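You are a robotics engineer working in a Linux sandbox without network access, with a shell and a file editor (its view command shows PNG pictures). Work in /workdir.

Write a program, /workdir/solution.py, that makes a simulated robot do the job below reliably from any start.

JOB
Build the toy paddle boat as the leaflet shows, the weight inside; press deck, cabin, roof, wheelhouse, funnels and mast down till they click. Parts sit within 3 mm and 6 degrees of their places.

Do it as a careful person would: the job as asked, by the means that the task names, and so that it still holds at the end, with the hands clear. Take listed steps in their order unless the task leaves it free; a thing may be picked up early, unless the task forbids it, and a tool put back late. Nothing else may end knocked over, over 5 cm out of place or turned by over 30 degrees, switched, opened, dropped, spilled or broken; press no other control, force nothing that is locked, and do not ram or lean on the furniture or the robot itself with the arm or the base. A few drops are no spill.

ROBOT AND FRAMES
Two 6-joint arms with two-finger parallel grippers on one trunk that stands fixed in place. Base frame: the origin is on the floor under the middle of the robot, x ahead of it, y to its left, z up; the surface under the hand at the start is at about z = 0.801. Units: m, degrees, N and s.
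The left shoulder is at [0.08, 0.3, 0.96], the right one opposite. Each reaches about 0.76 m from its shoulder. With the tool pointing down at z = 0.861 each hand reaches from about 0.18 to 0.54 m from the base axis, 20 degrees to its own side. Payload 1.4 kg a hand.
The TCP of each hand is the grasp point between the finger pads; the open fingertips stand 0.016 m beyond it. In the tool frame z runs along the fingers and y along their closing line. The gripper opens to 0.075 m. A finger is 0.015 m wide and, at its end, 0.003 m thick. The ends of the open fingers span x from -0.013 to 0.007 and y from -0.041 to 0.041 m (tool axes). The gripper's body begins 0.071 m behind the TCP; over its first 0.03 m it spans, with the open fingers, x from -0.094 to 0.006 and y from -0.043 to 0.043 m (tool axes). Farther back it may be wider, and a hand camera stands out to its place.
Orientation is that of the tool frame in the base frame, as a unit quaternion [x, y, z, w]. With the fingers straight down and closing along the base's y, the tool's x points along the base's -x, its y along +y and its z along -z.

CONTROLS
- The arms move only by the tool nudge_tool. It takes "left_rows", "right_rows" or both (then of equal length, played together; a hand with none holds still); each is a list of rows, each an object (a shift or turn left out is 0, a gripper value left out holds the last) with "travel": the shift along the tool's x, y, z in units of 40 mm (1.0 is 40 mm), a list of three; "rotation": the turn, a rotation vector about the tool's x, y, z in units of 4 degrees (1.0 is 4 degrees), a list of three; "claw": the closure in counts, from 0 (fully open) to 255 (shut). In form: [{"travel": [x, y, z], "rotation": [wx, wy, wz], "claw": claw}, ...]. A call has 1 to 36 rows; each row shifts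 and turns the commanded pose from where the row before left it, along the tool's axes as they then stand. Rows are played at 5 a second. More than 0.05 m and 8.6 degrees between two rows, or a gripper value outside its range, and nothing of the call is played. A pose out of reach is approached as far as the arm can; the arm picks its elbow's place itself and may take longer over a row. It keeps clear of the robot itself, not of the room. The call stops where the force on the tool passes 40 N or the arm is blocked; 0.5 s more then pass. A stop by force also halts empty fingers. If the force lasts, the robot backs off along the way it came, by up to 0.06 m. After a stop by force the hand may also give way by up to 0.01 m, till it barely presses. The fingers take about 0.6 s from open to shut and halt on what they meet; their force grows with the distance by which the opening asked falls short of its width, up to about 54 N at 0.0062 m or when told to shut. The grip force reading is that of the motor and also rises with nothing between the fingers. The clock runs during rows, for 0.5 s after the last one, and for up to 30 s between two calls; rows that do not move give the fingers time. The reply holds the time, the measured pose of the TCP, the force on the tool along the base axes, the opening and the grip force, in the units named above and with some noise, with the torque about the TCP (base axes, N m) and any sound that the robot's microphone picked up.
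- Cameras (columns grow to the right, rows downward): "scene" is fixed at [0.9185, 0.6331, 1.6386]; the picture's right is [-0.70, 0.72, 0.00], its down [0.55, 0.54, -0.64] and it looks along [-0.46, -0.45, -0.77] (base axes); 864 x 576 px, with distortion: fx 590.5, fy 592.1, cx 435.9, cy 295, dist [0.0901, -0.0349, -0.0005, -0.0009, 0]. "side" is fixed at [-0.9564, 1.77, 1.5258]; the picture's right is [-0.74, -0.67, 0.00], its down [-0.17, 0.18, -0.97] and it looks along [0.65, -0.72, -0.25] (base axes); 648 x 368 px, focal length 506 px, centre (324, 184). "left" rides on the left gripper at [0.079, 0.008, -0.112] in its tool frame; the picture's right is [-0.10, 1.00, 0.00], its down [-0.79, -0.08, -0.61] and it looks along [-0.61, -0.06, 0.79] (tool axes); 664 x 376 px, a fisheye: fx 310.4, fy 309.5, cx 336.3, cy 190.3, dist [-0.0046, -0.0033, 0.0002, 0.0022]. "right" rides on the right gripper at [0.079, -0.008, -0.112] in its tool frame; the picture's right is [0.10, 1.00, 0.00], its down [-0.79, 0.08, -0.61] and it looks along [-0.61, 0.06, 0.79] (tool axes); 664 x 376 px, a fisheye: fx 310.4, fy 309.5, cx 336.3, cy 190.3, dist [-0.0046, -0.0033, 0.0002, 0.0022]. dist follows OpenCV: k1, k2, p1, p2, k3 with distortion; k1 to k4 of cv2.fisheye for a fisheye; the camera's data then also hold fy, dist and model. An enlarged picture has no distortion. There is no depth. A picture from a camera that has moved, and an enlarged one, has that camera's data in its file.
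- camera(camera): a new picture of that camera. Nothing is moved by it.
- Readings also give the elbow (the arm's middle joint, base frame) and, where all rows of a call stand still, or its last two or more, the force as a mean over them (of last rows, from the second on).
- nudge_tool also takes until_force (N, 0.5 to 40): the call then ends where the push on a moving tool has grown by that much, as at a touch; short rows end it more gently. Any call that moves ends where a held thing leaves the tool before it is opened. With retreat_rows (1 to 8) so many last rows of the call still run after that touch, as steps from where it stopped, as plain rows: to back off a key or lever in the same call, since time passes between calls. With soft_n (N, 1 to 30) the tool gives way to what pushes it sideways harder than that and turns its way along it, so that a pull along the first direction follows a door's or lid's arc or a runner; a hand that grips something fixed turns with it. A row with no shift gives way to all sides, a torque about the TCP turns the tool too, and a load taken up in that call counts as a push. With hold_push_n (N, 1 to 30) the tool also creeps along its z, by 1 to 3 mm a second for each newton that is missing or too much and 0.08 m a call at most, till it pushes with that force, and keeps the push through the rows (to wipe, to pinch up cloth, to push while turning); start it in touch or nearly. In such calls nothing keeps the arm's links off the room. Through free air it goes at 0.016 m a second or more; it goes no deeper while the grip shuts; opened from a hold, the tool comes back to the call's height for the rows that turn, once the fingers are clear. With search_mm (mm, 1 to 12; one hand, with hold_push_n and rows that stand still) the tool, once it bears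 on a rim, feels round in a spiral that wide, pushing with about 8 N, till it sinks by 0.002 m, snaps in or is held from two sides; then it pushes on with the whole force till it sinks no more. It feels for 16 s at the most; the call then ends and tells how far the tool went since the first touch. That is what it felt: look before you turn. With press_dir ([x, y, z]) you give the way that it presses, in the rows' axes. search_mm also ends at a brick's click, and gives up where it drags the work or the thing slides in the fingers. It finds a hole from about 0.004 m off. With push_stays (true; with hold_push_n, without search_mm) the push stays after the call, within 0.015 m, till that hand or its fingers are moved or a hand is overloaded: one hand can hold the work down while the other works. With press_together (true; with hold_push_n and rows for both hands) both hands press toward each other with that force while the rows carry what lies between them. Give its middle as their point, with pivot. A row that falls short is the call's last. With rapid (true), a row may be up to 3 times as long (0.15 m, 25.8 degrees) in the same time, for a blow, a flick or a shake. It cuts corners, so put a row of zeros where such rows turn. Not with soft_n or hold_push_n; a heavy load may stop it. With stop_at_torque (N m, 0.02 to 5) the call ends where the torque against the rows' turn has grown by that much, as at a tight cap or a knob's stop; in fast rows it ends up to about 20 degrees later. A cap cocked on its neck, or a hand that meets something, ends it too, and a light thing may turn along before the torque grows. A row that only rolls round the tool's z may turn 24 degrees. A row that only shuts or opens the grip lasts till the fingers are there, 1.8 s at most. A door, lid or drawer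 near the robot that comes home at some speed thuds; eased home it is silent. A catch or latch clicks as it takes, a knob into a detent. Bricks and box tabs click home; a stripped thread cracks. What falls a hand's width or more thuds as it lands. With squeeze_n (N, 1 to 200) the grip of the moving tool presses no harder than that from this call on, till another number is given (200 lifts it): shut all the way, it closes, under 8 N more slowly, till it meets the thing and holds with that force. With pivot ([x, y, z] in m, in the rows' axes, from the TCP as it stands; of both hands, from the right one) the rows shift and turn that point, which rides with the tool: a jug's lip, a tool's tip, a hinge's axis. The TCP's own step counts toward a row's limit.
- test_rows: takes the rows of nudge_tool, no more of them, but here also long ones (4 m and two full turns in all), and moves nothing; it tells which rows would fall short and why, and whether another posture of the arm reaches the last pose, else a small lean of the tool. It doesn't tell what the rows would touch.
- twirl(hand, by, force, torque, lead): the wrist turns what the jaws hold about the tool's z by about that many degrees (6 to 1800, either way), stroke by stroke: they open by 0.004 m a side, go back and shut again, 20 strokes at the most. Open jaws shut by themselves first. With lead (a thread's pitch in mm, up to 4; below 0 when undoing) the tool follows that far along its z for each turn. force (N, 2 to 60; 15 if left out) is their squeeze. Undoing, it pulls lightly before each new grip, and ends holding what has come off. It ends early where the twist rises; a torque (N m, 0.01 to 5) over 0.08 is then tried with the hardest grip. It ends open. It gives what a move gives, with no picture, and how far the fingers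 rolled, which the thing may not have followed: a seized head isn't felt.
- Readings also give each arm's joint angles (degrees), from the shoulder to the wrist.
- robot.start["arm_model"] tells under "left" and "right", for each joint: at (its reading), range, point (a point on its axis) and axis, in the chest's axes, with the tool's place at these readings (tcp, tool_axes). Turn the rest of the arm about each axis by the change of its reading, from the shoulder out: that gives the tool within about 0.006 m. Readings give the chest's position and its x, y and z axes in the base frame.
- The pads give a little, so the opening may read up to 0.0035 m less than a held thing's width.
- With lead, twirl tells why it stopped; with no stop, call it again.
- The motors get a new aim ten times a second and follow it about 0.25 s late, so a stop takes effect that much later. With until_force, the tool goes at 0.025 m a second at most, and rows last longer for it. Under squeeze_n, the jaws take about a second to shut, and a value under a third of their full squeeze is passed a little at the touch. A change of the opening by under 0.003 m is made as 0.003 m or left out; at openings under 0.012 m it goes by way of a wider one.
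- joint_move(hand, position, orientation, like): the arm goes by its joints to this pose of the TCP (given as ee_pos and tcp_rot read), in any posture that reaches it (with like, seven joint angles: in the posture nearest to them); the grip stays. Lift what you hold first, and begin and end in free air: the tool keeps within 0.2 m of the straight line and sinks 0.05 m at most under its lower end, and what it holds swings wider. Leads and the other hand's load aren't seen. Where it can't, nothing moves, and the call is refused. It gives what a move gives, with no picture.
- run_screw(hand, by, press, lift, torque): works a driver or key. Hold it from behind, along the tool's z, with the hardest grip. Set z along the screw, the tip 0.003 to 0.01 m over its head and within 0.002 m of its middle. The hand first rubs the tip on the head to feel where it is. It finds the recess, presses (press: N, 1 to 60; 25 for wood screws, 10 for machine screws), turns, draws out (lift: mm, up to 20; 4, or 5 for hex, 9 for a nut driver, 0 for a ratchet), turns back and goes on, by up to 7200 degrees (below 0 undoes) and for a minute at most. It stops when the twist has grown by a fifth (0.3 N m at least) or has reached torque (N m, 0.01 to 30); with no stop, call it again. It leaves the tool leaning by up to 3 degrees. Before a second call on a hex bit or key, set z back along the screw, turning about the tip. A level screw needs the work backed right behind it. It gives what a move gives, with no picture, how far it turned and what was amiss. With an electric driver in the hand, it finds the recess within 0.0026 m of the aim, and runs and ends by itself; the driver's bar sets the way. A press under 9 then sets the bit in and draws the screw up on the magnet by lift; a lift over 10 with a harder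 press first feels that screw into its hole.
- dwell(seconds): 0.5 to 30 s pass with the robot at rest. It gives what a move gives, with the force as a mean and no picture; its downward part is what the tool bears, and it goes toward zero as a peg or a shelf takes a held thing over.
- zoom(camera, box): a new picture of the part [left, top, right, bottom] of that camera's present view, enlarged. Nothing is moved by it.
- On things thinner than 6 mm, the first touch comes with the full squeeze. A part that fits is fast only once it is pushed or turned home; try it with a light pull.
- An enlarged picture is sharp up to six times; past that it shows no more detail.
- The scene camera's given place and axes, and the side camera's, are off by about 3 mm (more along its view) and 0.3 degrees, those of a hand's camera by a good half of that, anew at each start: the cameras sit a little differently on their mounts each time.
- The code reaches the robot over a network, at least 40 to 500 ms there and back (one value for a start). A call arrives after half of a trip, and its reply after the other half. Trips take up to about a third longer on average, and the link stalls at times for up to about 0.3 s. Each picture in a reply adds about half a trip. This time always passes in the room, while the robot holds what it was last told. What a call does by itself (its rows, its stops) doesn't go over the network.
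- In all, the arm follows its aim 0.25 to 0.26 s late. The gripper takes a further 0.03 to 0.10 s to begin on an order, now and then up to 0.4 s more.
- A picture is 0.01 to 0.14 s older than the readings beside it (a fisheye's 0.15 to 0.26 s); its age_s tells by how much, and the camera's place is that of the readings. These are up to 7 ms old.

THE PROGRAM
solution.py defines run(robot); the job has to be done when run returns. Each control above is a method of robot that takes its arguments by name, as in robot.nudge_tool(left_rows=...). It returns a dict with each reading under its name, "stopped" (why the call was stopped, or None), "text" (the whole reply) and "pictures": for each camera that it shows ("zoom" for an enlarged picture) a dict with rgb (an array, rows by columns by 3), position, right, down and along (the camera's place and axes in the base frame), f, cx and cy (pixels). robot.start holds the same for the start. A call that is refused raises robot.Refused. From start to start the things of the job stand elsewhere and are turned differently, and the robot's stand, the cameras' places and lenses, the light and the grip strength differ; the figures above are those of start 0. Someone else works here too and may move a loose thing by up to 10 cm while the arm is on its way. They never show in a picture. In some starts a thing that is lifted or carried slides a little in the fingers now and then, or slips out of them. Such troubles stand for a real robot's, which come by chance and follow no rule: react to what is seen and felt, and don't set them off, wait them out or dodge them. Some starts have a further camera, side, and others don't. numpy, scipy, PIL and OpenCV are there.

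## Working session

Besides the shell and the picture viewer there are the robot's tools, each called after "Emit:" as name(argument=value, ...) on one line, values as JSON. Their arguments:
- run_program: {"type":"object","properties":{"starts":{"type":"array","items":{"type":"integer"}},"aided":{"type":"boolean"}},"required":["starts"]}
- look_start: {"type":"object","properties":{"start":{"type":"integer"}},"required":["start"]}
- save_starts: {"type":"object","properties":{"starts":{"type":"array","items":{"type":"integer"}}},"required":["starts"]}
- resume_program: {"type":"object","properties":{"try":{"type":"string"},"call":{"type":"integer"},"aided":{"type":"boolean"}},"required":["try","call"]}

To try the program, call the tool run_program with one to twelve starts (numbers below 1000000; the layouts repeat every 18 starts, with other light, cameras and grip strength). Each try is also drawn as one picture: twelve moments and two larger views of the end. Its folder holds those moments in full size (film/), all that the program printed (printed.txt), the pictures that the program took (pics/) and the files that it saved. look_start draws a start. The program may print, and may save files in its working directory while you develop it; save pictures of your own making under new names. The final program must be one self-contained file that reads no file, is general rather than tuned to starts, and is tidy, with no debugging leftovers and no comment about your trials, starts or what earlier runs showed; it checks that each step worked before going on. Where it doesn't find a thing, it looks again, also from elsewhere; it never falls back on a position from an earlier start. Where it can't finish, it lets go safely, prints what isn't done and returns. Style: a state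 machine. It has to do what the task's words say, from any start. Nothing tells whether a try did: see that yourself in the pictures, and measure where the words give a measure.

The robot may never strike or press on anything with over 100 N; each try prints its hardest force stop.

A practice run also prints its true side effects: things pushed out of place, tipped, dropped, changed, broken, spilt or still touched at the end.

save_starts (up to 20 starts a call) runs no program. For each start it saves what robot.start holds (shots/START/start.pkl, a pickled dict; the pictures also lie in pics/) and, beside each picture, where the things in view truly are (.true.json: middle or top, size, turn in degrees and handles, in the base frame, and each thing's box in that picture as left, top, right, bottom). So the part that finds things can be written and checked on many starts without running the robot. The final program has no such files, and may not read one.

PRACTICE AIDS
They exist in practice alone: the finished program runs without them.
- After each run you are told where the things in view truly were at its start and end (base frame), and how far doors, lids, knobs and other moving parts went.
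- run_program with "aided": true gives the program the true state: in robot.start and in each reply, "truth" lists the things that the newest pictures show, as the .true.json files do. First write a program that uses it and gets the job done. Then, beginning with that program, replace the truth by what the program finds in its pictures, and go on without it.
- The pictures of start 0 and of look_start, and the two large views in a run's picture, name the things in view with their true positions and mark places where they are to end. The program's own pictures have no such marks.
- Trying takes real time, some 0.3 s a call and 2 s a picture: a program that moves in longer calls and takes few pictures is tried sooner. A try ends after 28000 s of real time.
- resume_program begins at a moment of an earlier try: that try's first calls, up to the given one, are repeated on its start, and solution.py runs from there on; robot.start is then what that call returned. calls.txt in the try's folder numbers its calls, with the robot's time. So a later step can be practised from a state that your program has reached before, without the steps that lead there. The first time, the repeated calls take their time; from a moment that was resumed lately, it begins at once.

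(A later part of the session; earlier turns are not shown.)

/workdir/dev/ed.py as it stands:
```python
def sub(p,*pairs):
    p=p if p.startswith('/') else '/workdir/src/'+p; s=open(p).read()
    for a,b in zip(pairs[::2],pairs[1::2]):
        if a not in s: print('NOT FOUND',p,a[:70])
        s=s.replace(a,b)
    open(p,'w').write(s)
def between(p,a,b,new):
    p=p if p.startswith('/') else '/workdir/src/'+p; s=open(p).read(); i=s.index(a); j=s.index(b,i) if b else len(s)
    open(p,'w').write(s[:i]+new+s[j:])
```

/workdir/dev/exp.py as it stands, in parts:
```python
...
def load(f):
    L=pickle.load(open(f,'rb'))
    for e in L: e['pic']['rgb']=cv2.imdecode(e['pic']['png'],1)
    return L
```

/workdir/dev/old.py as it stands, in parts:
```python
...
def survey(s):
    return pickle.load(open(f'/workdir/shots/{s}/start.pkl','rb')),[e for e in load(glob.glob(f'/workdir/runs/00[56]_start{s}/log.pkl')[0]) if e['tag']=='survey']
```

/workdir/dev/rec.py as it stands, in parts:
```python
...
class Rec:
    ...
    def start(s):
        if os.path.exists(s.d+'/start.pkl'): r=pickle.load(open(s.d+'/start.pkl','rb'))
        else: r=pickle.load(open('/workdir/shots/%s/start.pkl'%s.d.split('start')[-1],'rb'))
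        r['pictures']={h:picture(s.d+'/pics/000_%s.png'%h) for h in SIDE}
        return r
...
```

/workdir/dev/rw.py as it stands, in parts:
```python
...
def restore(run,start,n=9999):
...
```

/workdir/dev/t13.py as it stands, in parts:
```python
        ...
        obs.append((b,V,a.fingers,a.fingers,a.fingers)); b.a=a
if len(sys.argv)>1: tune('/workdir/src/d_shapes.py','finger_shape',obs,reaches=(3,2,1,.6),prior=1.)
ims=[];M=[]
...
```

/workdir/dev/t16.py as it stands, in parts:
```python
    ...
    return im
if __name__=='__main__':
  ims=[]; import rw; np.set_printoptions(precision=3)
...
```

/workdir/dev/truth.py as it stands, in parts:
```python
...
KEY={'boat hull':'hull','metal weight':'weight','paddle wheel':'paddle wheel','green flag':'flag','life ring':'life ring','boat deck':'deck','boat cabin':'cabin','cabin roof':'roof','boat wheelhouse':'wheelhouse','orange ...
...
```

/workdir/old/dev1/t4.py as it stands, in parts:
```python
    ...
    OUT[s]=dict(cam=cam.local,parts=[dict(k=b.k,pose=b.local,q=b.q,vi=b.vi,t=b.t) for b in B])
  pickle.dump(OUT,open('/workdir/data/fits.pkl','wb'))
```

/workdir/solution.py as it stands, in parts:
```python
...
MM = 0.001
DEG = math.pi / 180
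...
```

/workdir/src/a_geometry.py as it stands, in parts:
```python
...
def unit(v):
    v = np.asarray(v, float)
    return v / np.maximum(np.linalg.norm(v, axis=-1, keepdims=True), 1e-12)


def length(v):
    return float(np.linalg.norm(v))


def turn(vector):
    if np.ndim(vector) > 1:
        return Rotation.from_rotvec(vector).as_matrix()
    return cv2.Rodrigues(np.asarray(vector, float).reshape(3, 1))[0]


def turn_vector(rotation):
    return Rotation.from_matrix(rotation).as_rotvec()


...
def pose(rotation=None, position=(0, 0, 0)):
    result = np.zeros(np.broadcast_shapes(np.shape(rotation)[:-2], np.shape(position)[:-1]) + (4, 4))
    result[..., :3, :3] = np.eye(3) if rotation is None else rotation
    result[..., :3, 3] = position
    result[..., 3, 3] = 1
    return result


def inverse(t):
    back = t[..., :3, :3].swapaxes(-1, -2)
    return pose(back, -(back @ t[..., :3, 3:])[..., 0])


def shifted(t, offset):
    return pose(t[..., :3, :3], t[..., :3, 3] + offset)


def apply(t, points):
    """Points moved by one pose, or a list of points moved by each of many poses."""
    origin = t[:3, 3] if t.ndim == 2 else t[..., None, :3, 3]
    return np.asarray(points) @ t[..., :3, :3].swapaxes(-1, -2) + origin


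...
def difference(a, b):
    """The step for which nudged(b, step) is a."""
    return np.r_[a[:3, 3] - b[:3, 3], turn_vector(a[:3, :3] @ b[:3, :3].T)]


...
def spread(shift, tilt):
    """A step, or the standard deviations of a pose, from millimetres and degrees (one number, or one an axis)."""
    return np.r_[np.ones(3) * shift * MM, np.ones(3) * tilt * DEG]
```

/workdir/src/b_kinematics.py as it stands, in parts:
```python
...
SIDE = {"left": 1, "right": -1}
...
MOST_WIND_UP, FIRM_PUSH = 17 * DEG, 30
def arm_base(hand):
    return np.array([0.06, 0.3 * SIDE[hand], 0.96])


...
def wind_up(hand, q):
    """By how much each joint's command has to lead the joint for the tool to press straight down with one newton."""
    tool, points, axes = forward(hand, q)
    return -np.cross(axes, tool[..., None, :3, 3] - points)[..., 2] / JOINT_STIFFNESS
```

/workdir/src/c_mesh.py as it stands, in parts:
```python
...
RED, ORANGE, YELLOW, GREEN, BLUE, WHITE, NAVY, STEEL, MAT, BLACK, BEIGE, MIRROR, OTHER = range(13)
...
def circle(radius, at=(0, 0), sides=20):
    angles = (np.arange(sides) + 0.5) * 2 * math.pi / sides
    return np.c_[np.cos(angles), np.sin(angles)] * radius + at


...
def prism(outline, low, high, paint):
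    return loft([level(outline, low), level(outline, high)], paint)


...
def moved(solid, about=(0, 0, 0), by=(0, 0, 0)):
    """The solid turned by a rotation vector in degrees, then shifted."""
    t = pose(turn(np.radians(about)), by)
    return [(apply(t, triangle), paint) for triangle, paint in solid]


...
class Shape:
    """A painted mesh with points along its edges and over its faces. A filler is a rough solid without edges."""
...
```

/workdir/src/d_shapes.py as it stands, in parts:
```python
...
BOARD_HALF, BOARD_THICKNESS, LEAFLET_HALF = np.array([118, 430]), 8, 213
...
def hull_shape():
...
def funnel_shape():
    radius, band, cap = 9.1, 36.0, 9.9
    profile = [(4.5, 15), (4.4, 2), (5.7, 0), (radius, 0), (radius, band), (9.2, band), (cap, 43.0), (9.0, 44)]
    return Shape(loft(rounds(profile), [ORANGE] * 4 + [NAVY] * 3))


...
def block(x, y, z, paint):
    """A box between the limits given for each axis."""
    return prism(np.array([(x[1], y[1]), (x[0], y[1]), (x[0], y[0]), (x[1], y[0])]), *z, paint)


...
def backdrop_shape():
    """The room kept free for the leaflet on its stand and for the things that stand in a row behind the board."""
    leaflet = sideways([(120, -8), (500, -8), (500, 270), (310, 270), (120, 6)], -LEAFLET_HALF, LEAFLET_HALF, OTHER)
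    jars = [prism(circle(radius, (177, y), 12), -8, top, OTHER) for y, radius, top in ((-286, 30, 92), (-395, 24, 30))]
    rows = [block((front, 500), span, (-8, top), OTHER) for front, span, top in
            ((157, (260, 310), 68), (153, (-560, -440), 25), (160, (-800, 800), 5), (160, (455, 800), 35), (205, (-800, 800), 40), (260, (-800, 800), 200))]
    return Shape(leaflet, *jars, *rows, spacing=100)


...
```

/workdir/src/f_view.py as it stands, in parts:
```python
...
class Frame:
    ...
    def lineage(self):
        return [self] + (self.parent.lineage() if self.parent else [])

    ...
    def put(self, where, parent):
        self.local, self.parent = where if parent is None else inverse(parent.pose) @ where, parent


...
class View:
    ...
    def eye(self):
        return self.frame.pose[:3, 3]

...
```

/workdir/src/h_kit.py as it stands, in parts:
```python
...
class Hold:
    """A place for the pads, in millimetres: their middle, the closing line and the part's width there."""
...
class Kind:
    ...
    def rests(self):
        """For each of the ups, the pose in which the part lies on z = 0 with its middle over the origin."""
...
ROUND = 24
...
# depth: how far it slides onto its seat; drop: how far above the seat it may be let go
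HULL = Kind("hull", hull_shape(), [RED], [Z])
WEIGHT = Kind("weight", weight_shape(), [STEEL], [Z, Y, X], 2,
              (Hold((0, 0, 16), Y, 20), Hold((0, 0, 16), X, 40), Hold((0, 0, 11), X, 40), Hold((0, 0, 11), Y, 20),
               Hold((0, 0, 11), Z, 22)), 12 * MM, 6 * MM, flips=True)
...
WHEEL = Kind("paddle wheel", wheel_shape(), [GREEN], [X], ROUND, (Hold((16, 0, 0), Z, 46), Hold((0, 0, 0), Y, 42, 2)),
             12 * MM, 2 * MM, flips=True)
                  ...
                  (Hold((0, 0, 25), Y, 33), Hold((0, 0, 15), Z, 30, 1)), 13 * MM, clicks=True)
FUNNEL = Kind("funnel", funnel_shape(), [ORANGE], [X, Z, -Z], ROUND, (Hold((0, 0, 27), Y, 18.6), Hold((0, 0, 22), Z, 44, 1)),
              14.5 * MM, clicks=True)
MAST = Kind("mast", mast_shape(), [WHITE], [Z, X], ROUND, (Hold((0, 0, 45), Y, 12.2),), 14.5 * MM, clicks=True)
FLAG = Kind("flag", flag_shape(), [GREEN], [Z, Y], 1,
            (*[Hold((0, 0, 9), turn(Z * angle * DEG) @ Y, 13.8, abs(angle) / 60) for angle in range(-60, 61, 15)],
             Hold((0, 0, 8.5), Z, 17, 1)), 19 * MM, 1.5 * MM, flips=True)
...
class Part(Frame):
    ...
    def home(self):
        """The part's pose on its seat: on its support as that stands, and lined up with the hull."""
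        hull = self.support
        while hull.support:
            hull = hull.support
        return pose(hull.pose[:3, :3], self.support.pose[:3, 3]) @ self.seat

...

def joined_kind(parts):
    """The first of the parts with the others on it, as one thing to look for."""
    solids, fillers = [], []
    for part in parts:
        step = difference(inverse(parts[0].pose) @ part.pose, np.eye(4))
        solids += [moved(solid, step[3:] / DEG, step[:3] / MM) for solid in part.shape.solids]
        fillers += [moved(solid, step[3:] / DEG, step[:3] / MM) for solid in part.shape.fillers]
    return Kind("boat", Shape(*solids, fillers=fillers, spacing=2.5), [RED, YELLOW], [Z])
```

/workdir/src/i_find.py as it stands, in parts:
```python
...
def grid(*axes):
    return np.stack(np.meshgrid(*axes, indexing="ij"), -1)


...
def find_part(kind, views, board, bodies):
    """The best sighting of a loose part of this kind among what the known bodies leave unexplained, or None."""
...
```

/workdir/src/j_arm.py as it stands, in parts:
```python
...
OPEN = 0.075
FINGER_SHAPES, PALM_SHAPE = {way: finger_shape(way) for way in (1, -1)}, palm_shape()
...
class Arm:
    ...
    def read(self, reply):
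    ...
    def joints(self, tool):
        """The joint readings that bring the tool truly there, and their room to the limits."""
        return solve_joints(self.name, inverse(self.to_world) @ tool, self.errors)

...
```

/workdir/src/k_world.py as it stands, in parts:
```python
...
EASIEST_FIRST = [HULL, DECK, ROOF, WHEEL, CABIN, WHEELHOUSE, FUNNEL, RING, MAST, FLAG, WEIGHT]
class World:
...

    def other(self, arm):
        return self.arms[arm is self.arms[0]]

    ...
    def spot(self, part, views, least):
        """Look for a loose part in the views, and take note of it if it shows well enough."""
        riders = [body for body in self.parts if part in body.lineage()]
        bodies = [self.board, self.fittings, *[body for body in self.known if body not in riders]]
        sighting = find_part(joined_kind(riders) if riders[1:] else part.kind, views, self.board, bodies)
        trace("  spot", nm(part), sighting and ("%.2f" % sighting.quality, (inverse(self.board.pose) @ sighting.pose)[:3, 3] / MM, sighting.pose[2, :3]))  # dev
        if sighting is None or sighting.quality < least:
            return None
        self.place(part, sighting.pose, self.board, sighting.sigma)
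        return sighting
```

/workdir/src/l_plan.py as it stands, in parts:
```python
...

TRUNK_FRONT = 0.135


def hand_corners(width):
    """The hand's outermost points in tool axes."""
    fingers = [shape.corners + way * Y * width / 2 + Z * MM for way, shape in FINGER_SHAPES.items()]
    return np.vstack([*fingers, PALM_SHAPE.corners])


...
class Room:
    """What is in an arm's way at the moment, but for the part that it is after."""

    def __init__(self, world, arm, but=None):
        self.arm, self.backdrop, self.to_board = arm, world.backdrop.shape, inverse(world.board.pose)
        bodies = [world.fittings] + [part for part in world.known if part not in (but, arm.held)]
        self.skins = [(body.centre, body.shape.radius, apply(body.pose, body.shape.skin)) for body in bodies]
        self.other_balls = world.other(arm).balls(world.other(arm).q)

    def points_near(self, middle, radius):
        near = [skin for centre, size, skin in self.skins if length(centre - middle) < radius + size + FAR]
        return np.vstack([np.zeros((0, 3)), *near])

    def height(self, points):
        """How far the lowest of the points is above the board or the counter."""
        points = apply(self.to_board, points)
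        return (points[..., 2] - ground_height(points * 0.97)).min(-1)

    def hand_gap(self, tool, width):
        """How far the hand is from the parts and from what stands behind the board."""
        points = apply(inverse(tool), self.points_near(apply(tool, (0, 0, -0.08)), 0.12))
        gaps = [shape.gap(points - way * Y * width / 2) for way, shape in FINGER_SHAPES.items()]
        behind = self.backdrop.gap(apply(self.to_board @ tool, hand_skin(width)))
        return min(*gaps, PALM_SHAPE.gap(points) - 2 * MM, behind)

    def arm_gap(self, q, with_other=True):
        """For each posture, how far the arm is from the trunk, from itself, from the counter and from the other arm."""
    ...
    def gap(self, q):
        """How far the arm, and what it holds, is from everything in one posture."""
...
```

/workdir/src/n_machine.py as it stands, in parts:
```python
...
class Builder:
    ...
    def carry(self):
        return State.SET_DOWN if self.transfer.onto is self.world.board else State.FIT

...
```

```bash
cd /workdir/dev && cat > t23.py <<'EOF'
import json,glob,numpy as np,collections
np.set_printoptions(precision=0,suppress=True,linewidth=200)
from truth import KEY
D=collections.defaultdict(list)
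for s in range(18):
    T={}
    for f in glob.glob(f'../shots/{s}/**/*.true.json',recursive=True):
        for t in json.load(open(f))['things']:
            if 'centre' in t: T[t['name'],tuple(t['centre'])]=t
    b=[t for t in T.values() if 'mast' in t['name']]
    if not b: print(s,'no mast'); continue
    b=b[0]
    bb=[t for t in T.values() if t['name']=='boat work board']
    yaw=(b['yaw']+45)%90-45
    a=np.radians(yaw); R=np.array([[np.cos(a),-np.sin(a),0],[np.sin(a),np.cos(a),0],[0,0,1]])
    o=np.array([*b['centre'][:2],b['foot_top_z'][0]])-R@[-.04,-.371,0]
    line=''
    for t in T.values():
        c=(np.array(t['centre'])-o)@R*1000
        if t['name'] not in KEY:
            ft=(np.array(t.get('foot_top_z',[0,0]))-o[2])*1000
            D[t['name'],round(c[1]/30) if 'brush' in t['name'] else 0].append(np.r_[c,np.array(t.get('size',[0,0,0]))*1000,(t.get('yaw',0)-yaw),ft])
        elif (c[0]>105 or abs(c[1])>425) : line+=' | %s %s %d %d'%(t['name'][-12:],c,t['yaw']-yaw,t['tilt'])
    print(s,o*1000,yaw,line)
for k,v in sorted(D.items(),key=lambda kv:kv[1][0][1]):
    if np.median(v,0)[0]<330 and abs(np.median(v,0)[1])<800: print(k[0],len(v),np.median(v,0),np.ptp(v,axis=0)[:2])
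EOF
timeout 100 python t23.py
```

```text
0 [526.  26. 809.] 3.0  | boat deck [ 24. 429.   9.] -63 5
1 [456. -49. 814.] -6.0  | green flag [136. 256.   0.] 9 31 | boat deck [ 15. 437.   8.] 132 6 | cabin roof [ -56. -444.   11.] 183 17 | range funnel [ 142. -319.    1.] -8 88
2 [ 347. -137.  814.] 4.0  | green flag [129. 295.   0.] -108 0 | range funnel [ 114. -236.    9.] 119 88
3 [407. -19. 809.] 2.0 
4 [426. -98. 812.] 7.0  | metal weight [-19. 425.  11.] -179 0
5 [ 357. -134.  803.] -3.0 
6 [439. -27. 806.] -6.0  | range funnel [ 145. -388.    2.] -172 88
7 [506. -72. 799.] 2.0 
8 [519. -70. 809.] -3.0  | t wheelhouse [ -27. -428.   15.] -63 0
9 [ 486. -173.  816.] -5.0  | paddle wheel [ 20. 441.  18.] 173 27
10 [ 393. -104.  814.] 3.0  | green flag [-30. 442.  -4.] -170 90
11 [471. -94. 818.] -2.0  | range funnel [   5. -447.    5.] 96 100
12 [400. -42. 814.] -1.0  | green flag [-85. 426.   8.] 18 0
13 [406. -21. 802.] 1.0 
14 [396.  23. 804.] 2.0 
15 [487. -36. 802.] -6.0 
16 [379.  33. 817.] 1.0 
17 [ 457. -135.  815.] -6.0  | metal weight [ -0. 455.   2.] -166 90 | range funnel [ 149. -378.    1.] 137 88
gel pot lid 3 [ 176. -397.   19.   43.   43.    9.  -90.   15.   24.] [1. 3.]
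gel polish pot 3 [ 176. -397.    3.   42.   42.   22.  -90.   -8.   14.] [1. 3.]
dabber dish 10 [ 176. -286.   82.    0.    0.    0.    2. -809. -809.] [ 4. 26.]
polish remover dabber 9 [ 176. -286.   34.   54.   54.   83.  -90.   -8.   75.] [ 4. 26.]
boat work board 5 [ -1.  -1.   0. 860. 236.  17. -90.  -8.   9.] [4. 1.]
spare toothbrush head 9 [165. 269.  30.  14.  14.  76. -90.  -8.  68.] [10. 27.]
spare toothbrush head 13 [166. 299.  30.  14.  14.  76. -90.  -8.  68.] [12. 27.]
tweezers 10 [177. 374.  -5.  17.  91.   6. -10.  -8.  -2.] [16. 17.]
makeup drawer 2 [ 112.  412. -149.    0.    0.    0.    6. -816. -816.] [4. 1.]
pacifier 8 [179. 483.  15.  42.  32.  46. -90.  -8.  38.] [11. 16.]
```

View /workdir/shots/1/pics/000_scene.png

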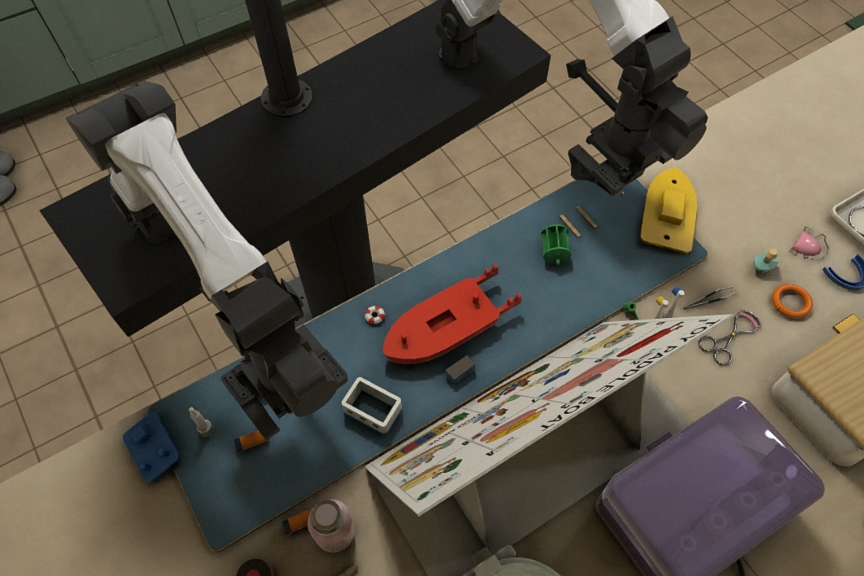

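```bash
cd /workdir && cat src/i_find.py && grep -n "ground_height" src/*.py && cat dev/tracer.py dev/lg
```

```text
from h_kit import *  # build: drop


# ----------------------------------------------------------------------------
# Finding the board and the parts
# ----------------------------------------------------------------------------

RANDOM = np.random.default_rng(0)
LYING, LEANING = spread([3, 3, 0.3], [0.5, 0.5, 8]), spread(3, 8)


def grid(*axes):
    return np.stack(np.meshgrid(*axes, indexing="ij"), -1)


def cover(views, shape, poses):
    """For each pose: by how much the shape's paints outweigh the ground where it would show, and how large it would show."""
    points, paints, shown = shape.patches
    points = apply(poses, points)
    gain, size = np.zeros((2, len(poses)))
    for view in views:
        codes, ground, is_open, depth = view.sample(points)
        towards = ((view.eye - points.mean(1))[:, None] @ poses[:, :3, :3])[:, 0]
        weight = shown[np.argmax(towards @ DIRECTIONS.T, 1)] * is_open / depth**2
        gain += (weight * (LIKENESS[paints, codes] - ground)).sum(1)
        size += weight.sum(1)
    return gain, size


def climb(score, start, middle, sigma, rounds=6, count=50):
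    """The best-scoring pose near the start, by drawing turns about the middle and shifts ever closer to the best ones."""
    pivot, mean, best = pose(position=middle), np.zeros(6), np.zeros(6)
    for _ in range(rounds):
        steps = np.vstack([best, mean, mean + RANDOM.normal(size=(count, 6)) * sigma])
        poses = nudged(start @ pivot, steps) @ inverse(pivot)
        scores = score(poses)
        order = np.argsort(-scores)[:count // 6]
        best, mean, sigma = steps[order[0]], steps[order].mean(0), 0.6 * steps[order].std(0) + 0.3 * sigma
    return poses[order[0]], scores[order[0]]


def find_board(views, board):
    """The board's rough pose, from where the views show its mat; None if they show too little of it."""
    cells = grid(np.arange(0.1, 0.85, 0.015), np.arange(-0.9, 0.9, 0.015), [0.81]).reshape(-1, 3)
    votes = np.zeros(len(cells))
    for view in views:
        view.mask(board, [])
        codes, _, is_open, _ = view.sample(cells)
        votes += is_open * (LIKENESS[MAT, codes] - 0.5 * LIKENESS[OTHER, codes])
    if (votes > 0).sum() < 150:
        return None

    def score(poses):
        return (abs(apply(inverse(poses), cells)[..., :2]) < BOARD_HALF * MM).all(-1) @ votes

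    return climb(score, pose(position=np.median(cells[votes > 0], 0)), np.zeros(3), spread([30, 90, 0], [0, 0, 8]), 12, 80)[0]


def ground_height(spots):
    """The height of the board or the counter at places given in the board's axes."""
    return np.where((abs(spots[..., :2]) < BOARD_HALF * MM).all(-1), 0, -BOARD_THICKNESS * MM)


def likely_spots(kind, views, board, most):
    """Places on and round the board, in its axes, where the views show patches of the kind's paints."""
    pitch, radius = 3 * MM, kind.shape.radius
    cells = grid(np.arange(-0.135, 0.2, pitch), np.arange(-0.56, 0.56, pitch), [apply(kind.rests[0], kind.shape.centre)[2]])[:, :, 0]
    shares, weights = np.zeros((len(kind.paints), *cells.shape[:2])), 3.0
    for view in views:
        codes, ground, is_open, depth = view.sample(apply(board.pose, cells))
        shares += is_open / depth**3 * np.maximum(LIKENESS[kind.paints][:, codes] - ground, 0)
        weights += is_open / depth**3
    behind = cells[..., 0] - BOARD_HALF[0] * MM
    shares *= ((behind < 0) | (abs(cells[..., 1]) > LEAFLET_HALF * MM)) / weights * np.clip(1 - behind / 0.09, 0, 1)
    patches = [cv2.GaussianBlur(share, (0, 0), 0.3 * radius / pitch) - 1.2 * cv2.blur(share, (int(3.5 * radius / pitch),) * 2)
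               for share in shares]
    votes = np.sqrt(np.maximum(patches, 0)).sum(0) ** 2
    spots, least = [], max(0.03, 0.2 * votes.max())
    while len(spots) < most and votes.max() > least:
        spots.append(cells[np.unravel_index(votes.argmax(), votes.shape)])
        votes[np.linalg.norm(cells - spots[-1], axis=-1) < 1.3 * radius] = 0
    return spots


@dataclass
class Sighting:
    """A pose for a part: how free its fit was, how usual such a pose is and how well it shows (both up to 1)."""
    pose: np.ndarray
    sigma: np.ndarray
    odds: float
    quality: float


def examine(kind, views, where, bodies, sigma, odds=1.0):
    """Fit a part's edges from a rough pose, the cameras giving a little."""
    body, belief = Frame(where, shape=kind.shape), Belief()
    for view in views[1:]:
        belief.reset(view.frame, spread(1, 0.03))
    cameras = belief.save()
    belief.reset(body, sigma)
    edges = agreement(fit(belief, views, [body], bodies + [body]), body)
    gain, size = cover(views, kind.shape, body.local[None])
    belief.restore(cameras)
    paints = max(gain[0], 0) / (0.7 * size[0] + 1e-4)
    return Sighting(body.local, sigma, odds, odds * edges * (0.5 + 0.5 * paints))


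def best_views(views, point, radius, most=3):
    """The views that show the room round a point largest."""
    def size(view):
        _, _, is_open, depth = view.sample(point + 0.6 * radius * DIRECTIONS)
        return is_open.mean() ** 2 * view.focal / depth.mean()

    ranked = sorted(views, key=size, reverse=True)[:most]
    return [view for view in ranked if size(view) > 0.3 * size(ranked[0])]


def sightings_at(kind, views, base, bodies):
    """The poses in which a part of this kind may lie near the origin of the base, on its x-y plane."""
    shape, guesses, sightings = kind.shape, [], []
    reach = min(0.3 * shape.radius, 10 * MM)
    steps = grid([-reach, 0, reach], [-reach, 0, reach], [0], [0], [0], np.arange(0, 360, 30) * DEG).reshape(-1, 6)

    def score(poses):
        return cover(views, shape, poses)[0]

    for number, rest in enumerate(kind.rests):
        poses = nudged(base, steps) @ rest
        scores = score(poses)
        for _ in range(1 if kind.is_round and abs(rest[2, 2]) > 0.9 else 2):
            best = scores.argmax()
            where, gain = climb(score, poses[best], shape.centre, np.array([reach / 2, reach / 2, 0, 0, 0, 12 * DEG]), 4, 36)
            guesses.append((gain, where, 0.9 if number else 1))
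            scores[abs(wrap(steps[:, 5] - steps[best, 5])) < 70 * DEG] = -np.inf
    least = max(0.7 * max(guess[0] for guess in guesses), 1e-5)
    sightings = [examine(kind, views, where, bodies, LYING, odds) for gain, where, odds in guesses if gain > least]
    sightings.sort(key=lambda sighting: -sighting.quality)
    if sightings and 0.12 < sightings[0].quality < 0.7:
        for sighting in sightings[:2]:
            where = climb(score, sighting.pose, shape.centre, spread(3, min(15, 0.4 / shape.radius)), 8)[0]
            sightings.append(examine(kind, views, where, bodies, LEANING, 0.85 * sighting.odds))
    return sightings


def find_part(kind, views, board, bodies):
    """The best sighting of a loose part of this kind among what the known bodies leave unexplained, or None."""
    for view in views:
        view.mask(board, [body for body in bodies if body is not board])
    sightings = []
    for spot in likely_spots(kind, views, board, 6):
        base = board.pose @ pose(position=np.r_[spot[:2], ground_height(spot)])
        near = best_views(views, apply(board.pose, spot), kind.shape.radius)
        close = [body for body in bodies if length(body.centre - base[:3, 3]) < body.shape.radius + kind.shape.radius + 0.06]
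        sightings += sightings_at(kind, near, base, close)
        if any(sighting.quality > 0.6 for sighting in sightings):
            break
    return max(sightings, key=lambda sighting: sighting.quality, default=None)
src/i_find.py:59:def ground_height(spots):
src/i_find.py:151:        base = board.pose @ pose(position=np.r_[spot[:2], ground_height(spot)])
src/l_plan.py:38:        return (points[..., 2] - ground_height(points * 0.97)).min(-1)
src/l_plan.py:218:        above = heights > min(0, ground_height(apply(self.rooms[0].to_board, place[:3, 3]) * 1.1)) + 0.5 * MM
# ---- development tracing ----
import sys, time, pickle, traceback, os
np.set_printoptions(precision=1, suppress=True, linewidth=200)
TR = dict(n=0, calls=0, clock=0, out=None, truth={})
def trace(*a):
    print('%4.0f c%d p%d' % (TR['clock'], TR['calls'], TR['n']), *[' '.join(str(x).replace('array', '').replace('np.float64', '').split()) if i else x for i, x in enumerate(a)], file=TR['out'], flush=True)
def mmdeg(d): return np.r_[d[:3] / MM, d[3:] / DEG]
def nm(b): return b.kind.name.split()[-1][:7] if isinstance(b, Part) else 'board' if b.shape.radius > .3 else 'finger'
def trace_look(world, views, edges):
    for view in views:
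        TR['n'] += 1
        im = view.rgb[:, :, ::-1].copy()
        for o in edges:
            if o.view is view:
                for p, a in zip(o.place()[0], o.agreement()):
                    cv2.circle(im, tuple((np.clip(p, -99, 999) * 16).astype(int).tolist()), 14, (0, 255, 0) if a > .5 else (255, 255, 0) if a > .2 else (255, 0, 255), -1, cv2.LINE_AA, 4)
        cv2.putText(im, str(TR['n']), (5, 25), 0, .9, (255, 255, 255), 2)
        cv2.imwrite('o%03d.jpg' % TR['n'], im)
    bodies = list(dict.fromkeys(o.body for o in edges))
    trace('   look', ' '.join('%s %.2f/%d' % (nm(b), agreement(edges, b), showing(edges, b)) for b in bodies))
    pickle.dump(dict(n=TR['n'], views=[dict(pose=v.frame.pose, f=v.focal, middle=v.middle, call=v.call, arm=v.arm_name) for v in views], board=world.board.pose,
                     parts=[(p.kind.name, p.pose if world.knows(p) else None, p.done, any(p is a.held for a in world.arms)) for p in world.parts],
                     arms=[dict(q=a.q, hand=a.hand.pose, width=a.width, base=a.base.local, offsets=a.offsets.local, play=a.play.local, camera=a.camera.local) for a in world.arms], truth=dict(TR['truth'])), TR['log'])
    TR['log'].flush()
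def true_place(part):
    T = TR['truth']; key = part.kind.name.split()[-1]
    if 'boat hull' not in T: return ''
    h = T['boat hull']; R = turn(Z * h['yaw'] * DEG); out = []
    for t in TR['last']:
        if t['name'].split()[-1] == key: out.append(np.r_[(np.array(t['centre']) - h['centre']) @ R / MM, wrap((t['yaw'] - h['yaw']) * DEG) / DEG, t.get('tilt', 0)])
    return ('true', out)
class Spy:
    def __init__(s, robot): s.robot, s.start, s.Refused = robot, robot.start, robot.Refused
    def __getattr__(s, name):
        def call(**kw):
            r = getattr(s.robot, name)(**kw); TR['calls'] += 1; TR['clock'] = r.get('clock', TR['clock'])
            for t in r.get('truth') or []: TR['truth'][t['name']] = t
            if name == 'zoom': TR['last'] = r.get('truth') or []
            if name not in ('zoom', 'test_rows') or name == 'test_rows' and 'every row' not in r['text']:
                extra = [l for l in r['text'].splitlines() if not l.startswith(('left_', 'right_', 'chest', 'clock', 'stops so')) and 'joints allow' not in l]
                if extra or r['stopped']: trace('      TEXT', extra, r['stopped'])
            return r
        return call
plain_run = run
def run(robot):
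    TR['out'], TR['log'] = open('out.txt', 'w'), open('looks.pkl', 'wb')
    pickle.dump({k: v for k, v in robot.start.items() if k != 'pictures'}, open('start.pkl', 'wb'))
    try: plain_run(Spy(robot))
    except Exception: trace(traceback.format_exc()); print(traceback.format_exc()[-300:])
    trace('cpu %.0f' % time.process_time())
#!/bin/bash
# lg RUN START [from-pattern] [exclude-regex]
f=$(printf "/workdir/runs/%03d_start%s/out.txt" $1 $2)
sed -n "/${3:-CHOOSE}/,\$p" $f | grep -Ev "${4:- move | look | aim | travel |opening|CHOOSE| CHECK }" | sed -E 's/ +/ /g; s/\. /  /g; s/ +/ /g' | cut -c1-170
```

```bash
cd /workdir/dev && cat > /tmp/e.py <<'EOF'
from ed import *
sub('i_find.py','''def ground_height(spots):
    """The height of the board or the counter at places given in the board's axes."""
    return np.where((abs(spots[..., :2]) < BOARD_HALF * MM).all(-1), 0, -BOARD_THICKNESS * MM)''',
'''def ground_height(spots, margin=0):
    """The height of the board, taken as larger by the margin, or of the counter, at places given in the board's axes."""
    return np.where((abs(spots[..., :2]) < BOARD_HALF * MM + margin).all(-1), 0, -BOARD_THICKNESS * MM)''')
between('d_shapes.py','    jars = [','    return Shape(leaflet','''    jars = [prism(circle(radius, at, 16), -8, top, OTHER) for at, radius, top in
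            (((176, -286), 29, 92), ((176, -397), 23, 26), ((165, 269), 9, 70), ((165, 299), 9, 70))]
    rows = [block((front, 500), span, (-8, top), OTHER) for front, span, top in
            ((153, (-560, -445), 25), (160, (320, 455), 0), (160, (455, 800), 38), (205, (-800, 800), 40), (260, (-800, 800), 200))]
''')
sub('h_kit.py','''FUNNEL = Kind("funnel", funnel_shape(), [ORANGE], [X, Z, -Z], ROUND, (Hold((0, 0, 27), Y, 18.6), Hold((0, 0, 22), Z, 44, 1)),
''','''FUNNEL = Kind("funnel", funnel_shape(), [ORANGE], [X, Z, -Z], ROUND,
              (Hold((0, 0, 27), Y, 18.6), Hold((0, 0, 36), Y, 19, 0.6), Hold((0, 0, 12), Y, 18.4, 0.6), Hold((0, 0, 22), Z, 44, 1)),
''','''HULL = Kind("hull", hull_shape(), [RED], [Z])''','''HULL = Kind("hull", hull_shape(), [RED], [Z], 1, (Hold((0, 26.3, 30), Y, 31.4), Hold((0, -26.3, 30), Y, 31.4)))''')
between('h_kit.py','def joined_kind',None,'''def joined_kind(parts):
    """The first of the parts with the others on it, as one thing. It can be held by what has clicked on near its middle."""
    solids, fillers, holds = [], [], []
    for part in parts:
        where = inverse(parts[0].pose) @ part.pose
        about, by = turn_vector(where[:3, :3]) / DEG, where[:3, 3] / MM
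        solids += [moved(solid, about, by) for solid in part.shape.solids]
        fillers += [moved(solid, about, by) for solid in part.shape.fillers]
        if part is parts[0] or part.clicked and length(by[:2]) < 10:
            holds += [Hold(where[:3, :3] @ hold.point + by, where[:3, :3] @ hold.closing, hold.width, hold.cost) for hold in part.kind.holds]
    return Kind("boat", Shape(*solids, fillers=fillers, spacing=2.5), [RED, YELLOW], [Z], 1, tuple(holds))
''')
sub('k_world.py','''    def other(self, arm):''','''    def with_riders(self, part):
        return [body for body in self.parts if part in body.lineage()]

    def kind_of(self, part):
        """What the part is like with all that sits on it."""
        return joined_kind(self.with_riders(part)) if self.with_riders(part)[1:] else part.kind

    def other(self, arm):''','''        riders = [body for body in self.parts if part in body.lineage()]
        bodies = [self.board, self.fittings, *[body for body in self.known if body not in riders]]
        sighting = find_part(joined_kind(riders) if riders[1:] else part.kind, views, self.board, bodies)''',
'''        bodies = [self.board, self.fittings, *[body for body in self.known if body not in self.with_riders(part)]]
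        sighting = find_part(self.kind_of(part), views, self.board, bodies)''')
sub('l_plan.py','''    """What is in an arm's way at the moment, but for the part that it is after."""

    def __init__(self, world, arm, but=None):''','''    """What is in an arm's way at the moment, but for some parts."""

    def __init__(self, world, arm, *but):''','''[part for part in world.known if part not in (but, arm.held)]''','''[part for part in world.known if {arm.held, *but}.isdisjoint(part.lineage())]''',
'ground_height(points * 0.97)','ground_height(points, 2 * MM)')
between('l_plan.py','@dataclass\nclass Grip:',None,'''# Places on the pad that may bear on a part: x and z in tool axes, in millimetres, and the cost of using them
PAD_SPOTS = [(-3.2, 2, 0), (-2, 7, 0.2), (-1, 11, 0.55), (2.5, 11.5, 1.4), (-4.5, 11.5, 1.4)]
LEEWAYS = np.array([8, 5.5, 3.5]) * MM


@dataclass
class Grip:
    """The tool's pose in a part's frame, and the part's width between the pads."""
    tool: np.ndarray
    width: float
    cost: float

    @property
    def openings(self):
        """With which the hand may come and go, from the widest."""
        return np.minimum(self.width + 2 * LEEWAYS, OPEN)

    def fits(self, width):
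        return -4.5 * MM < width - self.width < 3 * MM


@cache
def grips_of(kind):
    """Every way of holding a part of this kind in which the hand touches it with the pads alone."""
    grips, tried = [], np.zeros((0, 4, 4))
    for hold, angle, way in itertools.product(kind.holds, range(0, 360, 15), (1, -1)):
        closing = way * hold.closing
        along = turn(hold.closing * angle * DEG) @ unit(np.cross(hold.closing, X if abs(closing[2]) > 0.5 else Z))
        middle = pose(np.c_[np.cross(closing, along), closing, along], np.array(hold.point) * MM)
        if (abs(tried - middle).max((1, 2)) < 1e-5).any():
            continue
        tried = np.concatenate([tried, kind.turns @ middle])
        for x, z, cost in PAD_SPOTS:
            grip = Grip(middle @ pose(position=(-x * MM, 0, -z * MM)), hold.width * MM, hold.cost + cost)
            skin = apply(inverse(grip.tool), kind.shape.skin)
            gaps = (shape.gap(skin - side * Y * width / 2) for side, shape in FINGER_SHAPES.items()
                    for width in (grip.width + 4 * MM, grip.openings[0]))
            if PALM_SHAPE.gap(skin) > 6 * MM and all(gap > MM for gap in gaps):
                grips.append(grip)
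    return grips


@dataclass
class Transfer:
    """One carry: the tool's pose in the part's frame, and the part's pose on the board or in the frame of its home."""
    arm: Arm
    part: Part
    grip: Grip
    grasp: np.ndarray
    onto: Frame
    place: np.ndarray
    opening_before: float
    opening_after: float
    cost: float

    @property
    def goal(self):
        return (self.part.home if self.onto is self.part.support else self.onto.pose) @ self.place


def free_places(world, part):
    """Poses in which the part can be put down on the board, with room round it and within easy reach."""
    pitch, corner = 4 * MM, np.array([-0.3, -0.6, 0])

    def cells(points):
        return tuple(np.moveaxis(np.clip((points - corner)[..., :2] / pitch, 0, (149, 299)).astype(int), -1, 0))

    room, kind = Room(world, world.arms[0], part), part.kind
    free = np.ones((150, 300), np.uint8)
    free[cells(apply(room.to_board, room.points_near(world.board.pose[:3, 3], 1)))] = 0
    free[cells(np.r_[BOARD_HALF * MM, 0])[0]:] = 0
    free = cv2.distanceTransform(cv2.morphologyEx(free, cv2.MORPH_OPEN, None, iterations=2), cv2.DIST_L2, 3) * pitch
    spots, places = grid(np.arange(-0.075, 0.08, 0.005), np.arange(-0.39, 0.4, 0.01), [0]).reshape(-1, 3), []
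    outline, remoteness = part.shape.skin[::1 + len(part.shape.skin) // 150], abs(apply(world.board.pose, spots)[:, 0] - HANDY[0])
    for rest in kind.rests[kind.rests[:, 2, 2] > -0.9][:2]:
        for yaw in [0] if kind.is_round and rest[2, 2] > 0.9 else range(0, 360, 30):
            poses = pose(turn(Z * yaw * DEG), spots) @ rest
            outlines = apply(poses, outline)
            gaps = free[cells(outlines)].min(1) * (ground_height(outlines) == 0).all(1)
            merit = np.where(gaps > 8 * MM, np.minimum(gaps, 0.035) - 0.25 * remoteness, -1)
            while merit.max() > -1:
                places.append(world.board.pose @ poses[merit.argmax()])
                merit[np.linalg.norm(spots - spots[merit.argmax()], axis=1) < 0.1] = -1
    return places


class GripPlanner:
    """Finds the cheapest chain of carries from where a part is to where it is wanted.

    A hold is (place, side, grip, turn of the part). Its clearances are checked only when a chain would use it.
    """

    REGRIP = 4.0

    def __init__(self, world, part, shunned, ignored=None):
        self.world, self.part, self.shunned = world, part, shunned
        self.rooms, self.grips = [Room(world, arm, part, ignored) for arm in world.arms], grips_of(world.kind_of(part))
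        holder = world.holder
        if holder:
            self.grips = self.grips + [Grip(inverse(part.local), holder.width + 0.5 * MM, 0)]
        self.tools = part.kind.turns @ np.array([grip.tool for grip in self.grips])[:, None]
        self.corners = np.array([apply(grip.tool, hand_corners(grip.openings[-1])) for grip in self.grips])
        self.places, self.costs, self.endings, self.openings, self.seat = [], [], [], {}, None
        self.add_place(part.pose)
        if holder:
            hold = world.arms.index(holder), len(self.grips) - 1, 0
            self.costs[0].fill(np.inf)
            self.costs[0][hold], self.openings[(0, *hold)] = 0, holder.width

    def add_place(self, place, ending=np.inf):
        """Note a pose that the part may have, how awkward each hold is there, and the cost of leaving it there."""
        uphill = place[2] @ self.part.kind.turns
        heights = (self.corners @ uphill[:, :3].T).min(1) + uphill[:, 3] - self.world.board.pose[2, 3]
        above = heights > ground_height(apply(self.rooms[0].to_board, place[:3, 3]), -0.03)
        tools, costs = place @ self.tools[above], np.full((2, *above.shape), np.inf)
        lean = np.arccos(np.clip(-tools[:, 2, 2], -1, 1))
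        for cost, arm in zip(costs, self.world.arms):
            if length(place[:3, 3] - arm_base(arm.name)) < 0.78:
                reach = arm.joints(tools)[1] / DEG
                cost[above] = np.where(reach > 1, 4 * np.maximum(1 - reach / 15, 0) ** 3 + 0.8 * lean**2, np.inf)
        self.places.append(place)
        self.costs.append(costs)
        self.endings.append(ending)

    def press_costs(self):
        """A wrist that is bent too far can't press the part home: then the part has to be taken anew on its seat."""
        tools = self.places[self.seat] @ self.tools
        strain = np.array([abs(wind_up(arm.name, arm.joints(tools)[0])).max(-1) for arm in self.world.arms]) * FIRM_PUSH / MOST_WIND_UP
        return np.where(strain < 1, 2 * strain**2, strain * (10 if self.part.presses else 3))

    def crowding(self, place, side, grip, turned):
        """The cost of a hold for how close the hand comes to other things, and the opening at which that is least."""
        room, tool, grip = self.rooms[side], self.places[place] @ self.tools[grip, turned], self.grips[grip]
        above = shifted(tool, Z * (self.part.kind.depth + 12 * MM if place == self.seat else 5 * MM))
        q, reach = room.arm.joints(np.array([tool, above]))
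        if reach.min() < 0 or room.arm_gap(q, False).min() < 0.01 or room.hand_gap(tool, grip.width) < 0:
            return np.inf, OPEN
        best = -np.inf, OPEN
        for opening, leeway in zip(grip.openings, LEEWAYS):
            if leeway > best[0] and room.height(apply(tool, hand_corners(opening))) > 0:
                gaps = [room.hand_gap(shifted(tool, -back * tool[:3, 2]), opening) for back in (0, 0.04)]
                best = max(best, (min(leeway, *gaps), opening))
        failures = sum(length(difference(tool, other) / spread(12, 12)) < 1 for other in self.shunned)
        return (np.inf if best[0] < -MM else 4 * max(1 - best[0] / (7 * MM), 0) ** 2.5 + 1.5 * failures), best[1]

    def cheapest_chain(self, links):
        """Its cost and its holds, two a carry. The links are the costs at the best turn, by place, side and grip."""
        links, fixed = links.reshape(len(links), -1), np.tile([grip.cost + self.REGRIP for grip in self.grips], 2)
        total, came_from = np.r_[0, np.full(len(links) - 1, np.inf)], {}
        for _ in range(min(4, len(links) - 1)):
            taken = total[:, None] + links
            left = taken.min(0) + fixed + links
            for place in np.flatnonzero(left.min(1) < total):
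                total[place], hold = left[place].min(), left[place].argmin()
                came_from[place] = taken[:, hold].argmin(), *divmod(hold, len(self.grips))
        chain, place = [], np.argmin(total + self.endings)
        while place in came_from:
            before, side, grip = came_from[place]
            chain = [(end, side, grip, self.costs[end][side, grip].argmin()) for end in (before, place)] + chain
            place = before
        return np.min(total + self.endings), chain

    def first_transfer(self):
        links = np.array([costs.min(2) for costs in self.costs])
        while True:
            cost, chain = self.cheapest_chain(links)
            fresh = [hold for hold in chain if hold not in self.openings]
            if not fresh:
                break
            for place, side, grip, turned in fresh:
                extra, self.openings[place, side, grip, turned] = self.crowding(place, side, grip, turned)
                self.costs[place][side, grip, turned] += extra
                links[place, side, grip] = self.costs[place][side, grip].min()
        self.result = cost, chain  # build: drop
        if not chain:
            return None
        (_, side, grip, taken), (place, _, _, left) = chain[:2]
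        turns, on_board = self.part.kind.turns, self.rooms[0].to_board @ self.places[place]
        onto, where = (self.part.support, np.eye(4)) if place == self.seat else (self.world.board, on_board)
        return Transfer(self.world.arms[side], self.part, self.grips[grip], self.tools[grip, taken], onto,
                        where @ turns[left] @ inverse(turns[taken]), self.openings[chain[0]], self.openings[chain[1]], cost)

    def to_seat(self):
        """The first carry on the part's way to its seat, or None."""
        self.seat = len(self.places)
        self.add_place(shifted(self.part.home, Z * self.part.kind.drop), 0)
        self.costs[self.seat] = 1.5 * self.costs[self.seat] + self.part.kind.clicks * self.press_costs()
        transfer = self.first_transfer()
        return transfer if transfer and transfer.cost < 2 * self.REGRIP + 1 else self.by_the_board(lambda place: np.inf)

    def by_the_board(self, ending):
        """The first carry if the part may be put down on the board; ending gives the cost of leaving it at a place."""
        for place in free_places(self.world, self.part):
            self.add_place(place, ending(place[:3, 3]))
        return self.first_transfer()
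''')
sub('l_plan.py','TRUNK_FRONT = 0.135\n','TRUNK_FRONT = 0.135\nHANDY = np.array([0.38, 0])\n')
EOF
PYTHONPATH=. python /tmp/e.py
cat > t15.py <<'EOF'
# plan the whole job on the fitted layouts
from old import *
from l_plan import *
F=pickle.load(open('/workdir/data/fits.pkl','rb'))
def layout(s):
    import rw,os
    for run in range(90,11,-1):
        d='/workdir/runs/%03d_start%d/out.txt'%(run,s)
        if os.path.exists(d) and 'FETCH' in open(d).read():
            return rw.restore(run,s,int([l for l in open(d) if 'FETCH' in l][0].split()[2][1:])+1)
    w=World(pickle.load(open(f'/workdir/shots/{s}/start.pkl','rb'))); P=list(F[s]['parts'])
    w.board.local=[p for p in P if p['k']=='board'][0]['pose']
    for part in w.parts:
        k=[i for i,p in enumerate(P) if p['k']==part.kind.name.split()[-1]]
        if not k: continue
        T=P.pop(k[0])['pose']
        if part.kind is WHEEL: T=T@pose(turn(X*90*DEG),(0,0,.022))
        if part.kind is WEIGHT and s==17 or part.kind is FLAG and s==10: T=shifted(T,Z*.001)@part.kind.rests[1]
        part.put(T,w.board)
    return w
def say(g):
    c,ch=g.result
    return ' %s %.1f:'%(g.part.kind.name.split()[-1][:6],c-4*len(ch)/2)+'+'.join('LR'[a[1]]+'w%.0f/%.0f>%.0f'%(g.grips[a[2]].width/MM,*[math.degrees(math.acos(min(1,-(g.places[x[0]]@g.tools[x[2],x[3]])[2,2]))) for x in (a,b)]) for a,b in zip(ch[::2],ch[1::2]))
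if __name__=='__main__':
  t0=time.time(); print({k.name:len(grips_of(k)) for k in EASIEST_FIRST},time.time()-t0)
  for s in map(int,sys.argv[1:]):
    w=layout(s); line='d%.2f'%min(length((w.hull.pose[:3,3]-arm_base(n))[:2]) for n in SIDE)
    for part in w.parts[1:]:
        if part.parent:
            t0=time.time(); g=GripPlanner(w,part,[]); t=g.to_seat(); dt=time.time()-t0
            if not t or t.cost>6.5 or dt>2: line+=say(g)+(' (%.0fs %d)'%(dt,len(g.openings)))*(dt>2)
        part.local,part.parent=part.seat,part.support
    print(s,line,flush=True)
EOF
export OMP_NUM_THREADS=1; (timeout 280 python t15.py 0 1 2 3 4 5 6 7 8 > /tmp/a.txt 2>&1 &) ; timeout 280 python t15.py 9 10 11 12 13 14 15 16 17; sleep 5; cat /tmp/a.txt
```

```text
{'hull': 40, 'deck': 81, 'roof': 305, 'paddle wheel': 129, 'cabin': 460, 'wheelhouse': 180, 'funnel': 370, 'life ring': 120, 'mast': 90, 'flag': 1192, 'weight': 420} 1.5834600925445557
9 d0.45 deck 2.6:Lw59/30>30+Rw36/15>15 ring 3.0:Rw29/45>45 wheel 2.6:Lw46/15>60 funnel 7.0:Rw19/19>75 funnel 2.2:Rw19/43>45+Rw19/15>15
10 d0.37 funnel 6.6:Rw19/20>75 funnel 5.5:Rw19/28>60 flag inf:
11 d0.45 weight 2.5:Lw20/42>45 deck 5.1:Lw36/45>45 funnel 8.3:Rw19/31>60 funnel 6.3:Rw19/28>75
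12 d0.43 funnel 7.7:Rw19/29>60 funnel 7.6:Rw19/15>75
13 d0.44 funnel 3.8:Rw19/29>61 funnel 5.8:Rw19/18>76 flag 1.3:Lw14/15>15+Rw14/0>1
14 d0.45 funnel 5.6:Rw44/3>3+Lw19/29>60 funnel 9.2:Rw19/10>91 (2s 793)
15 d0.51 deck 3.8:Lw36/15>15 ring 2.8:Lw29/30>30 funnel 6.6:Rw19/44>45 funnel 3.9:Rw19/44>45+Rw19/30>30
16 d0.40 funnel 6.3:Lw19/15>75 funnel 7.0:Rw19/3>90
17 d0.40 weight 2.7:Lw40/30>60 deck 4.6:Lw59/30>30 funnel 3.0:Rw19/43>45 funnel 6.3:Rw44/30>3+Rw19/29>60
{'hull': 40, 'deck': 81, 'roof': 305, 'paddle wheel': 129, 'cabin': 460, 'wheelhouse': 180, 'funnel': 370, 'life ring': 120, 'mast': 90, 'flag': 1192, 'weight': 420} 1.4933507442474365
0 d0.57 deck 2.6:Lw59/30>30 wheel 3.1:Lw42/15>47 cabin 5.8:Lw5/45>45 roof 9.2:Rw18/30>30+Lw18/45>45 wheelh 4.9:Lw33/45>45 funnel 8.2:Rw19/15>90 funnel 3.2:Rw19/42>45+Lw19/30>30 mast 5.0:Rw12/45>45
1 d0.47 deck 2.6:Lw36/0>0+Lw36/30>30 funnel 6.1:Rw19/31>60 funnel 6.5:Rw19/20>75 flag 2.5:Lw14/45>45+Rw14/15>15
2 d0.27 deck 1.4:Lw36/0>0+Rw36/15>15 funnel 3.2:Rw19/43>45 funnel 3.1:Rw19/31>60+Rw19/0>0 flag 3.8:Lw14/45>45
3 d0.45 funnel 4.4:Rw19/12>3+Rw19/29>60 funnel 4.0:Rw19/29>60
4 d0.43 funnel 4.0:Rw19/29>60 funnel 2.2:Rw19/44>45+Rw19/0>1 mast inf:
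5 d0.32 funnel 7.9:Rw44/27>3+Lw19/29>60 funnel 6.2:Rw19/33>60
6 d0.46 funnel 8.3:Rw19/15>90 funnel 9.3:Rw18/49>46+Lw19/29>60
7 d0.53 deck 5.8:Lw36/45>45 cabin 4.3:Rw5/30>30 roof 4.1:Rw18/30>30 funnel 3.9:Rw19/43>45 funnel 4.6:Rw19/16>16+Rw19/29>60 flag 2.8:Lw14/0>0+Rw14/45>45
8 d0.54 deck 5.6:Lw59/30>30+Rw59/30>30 ring 3.4:Lw29/45>45 roof 2.5:Rw18/30>30 funnel 3.9:Rw19/45>45 funnel 5.9:Rw19/43>45 mast 3.5:Rw12/45>45 flag 2.6:Lw14/0>0+Rw14/45>45
```

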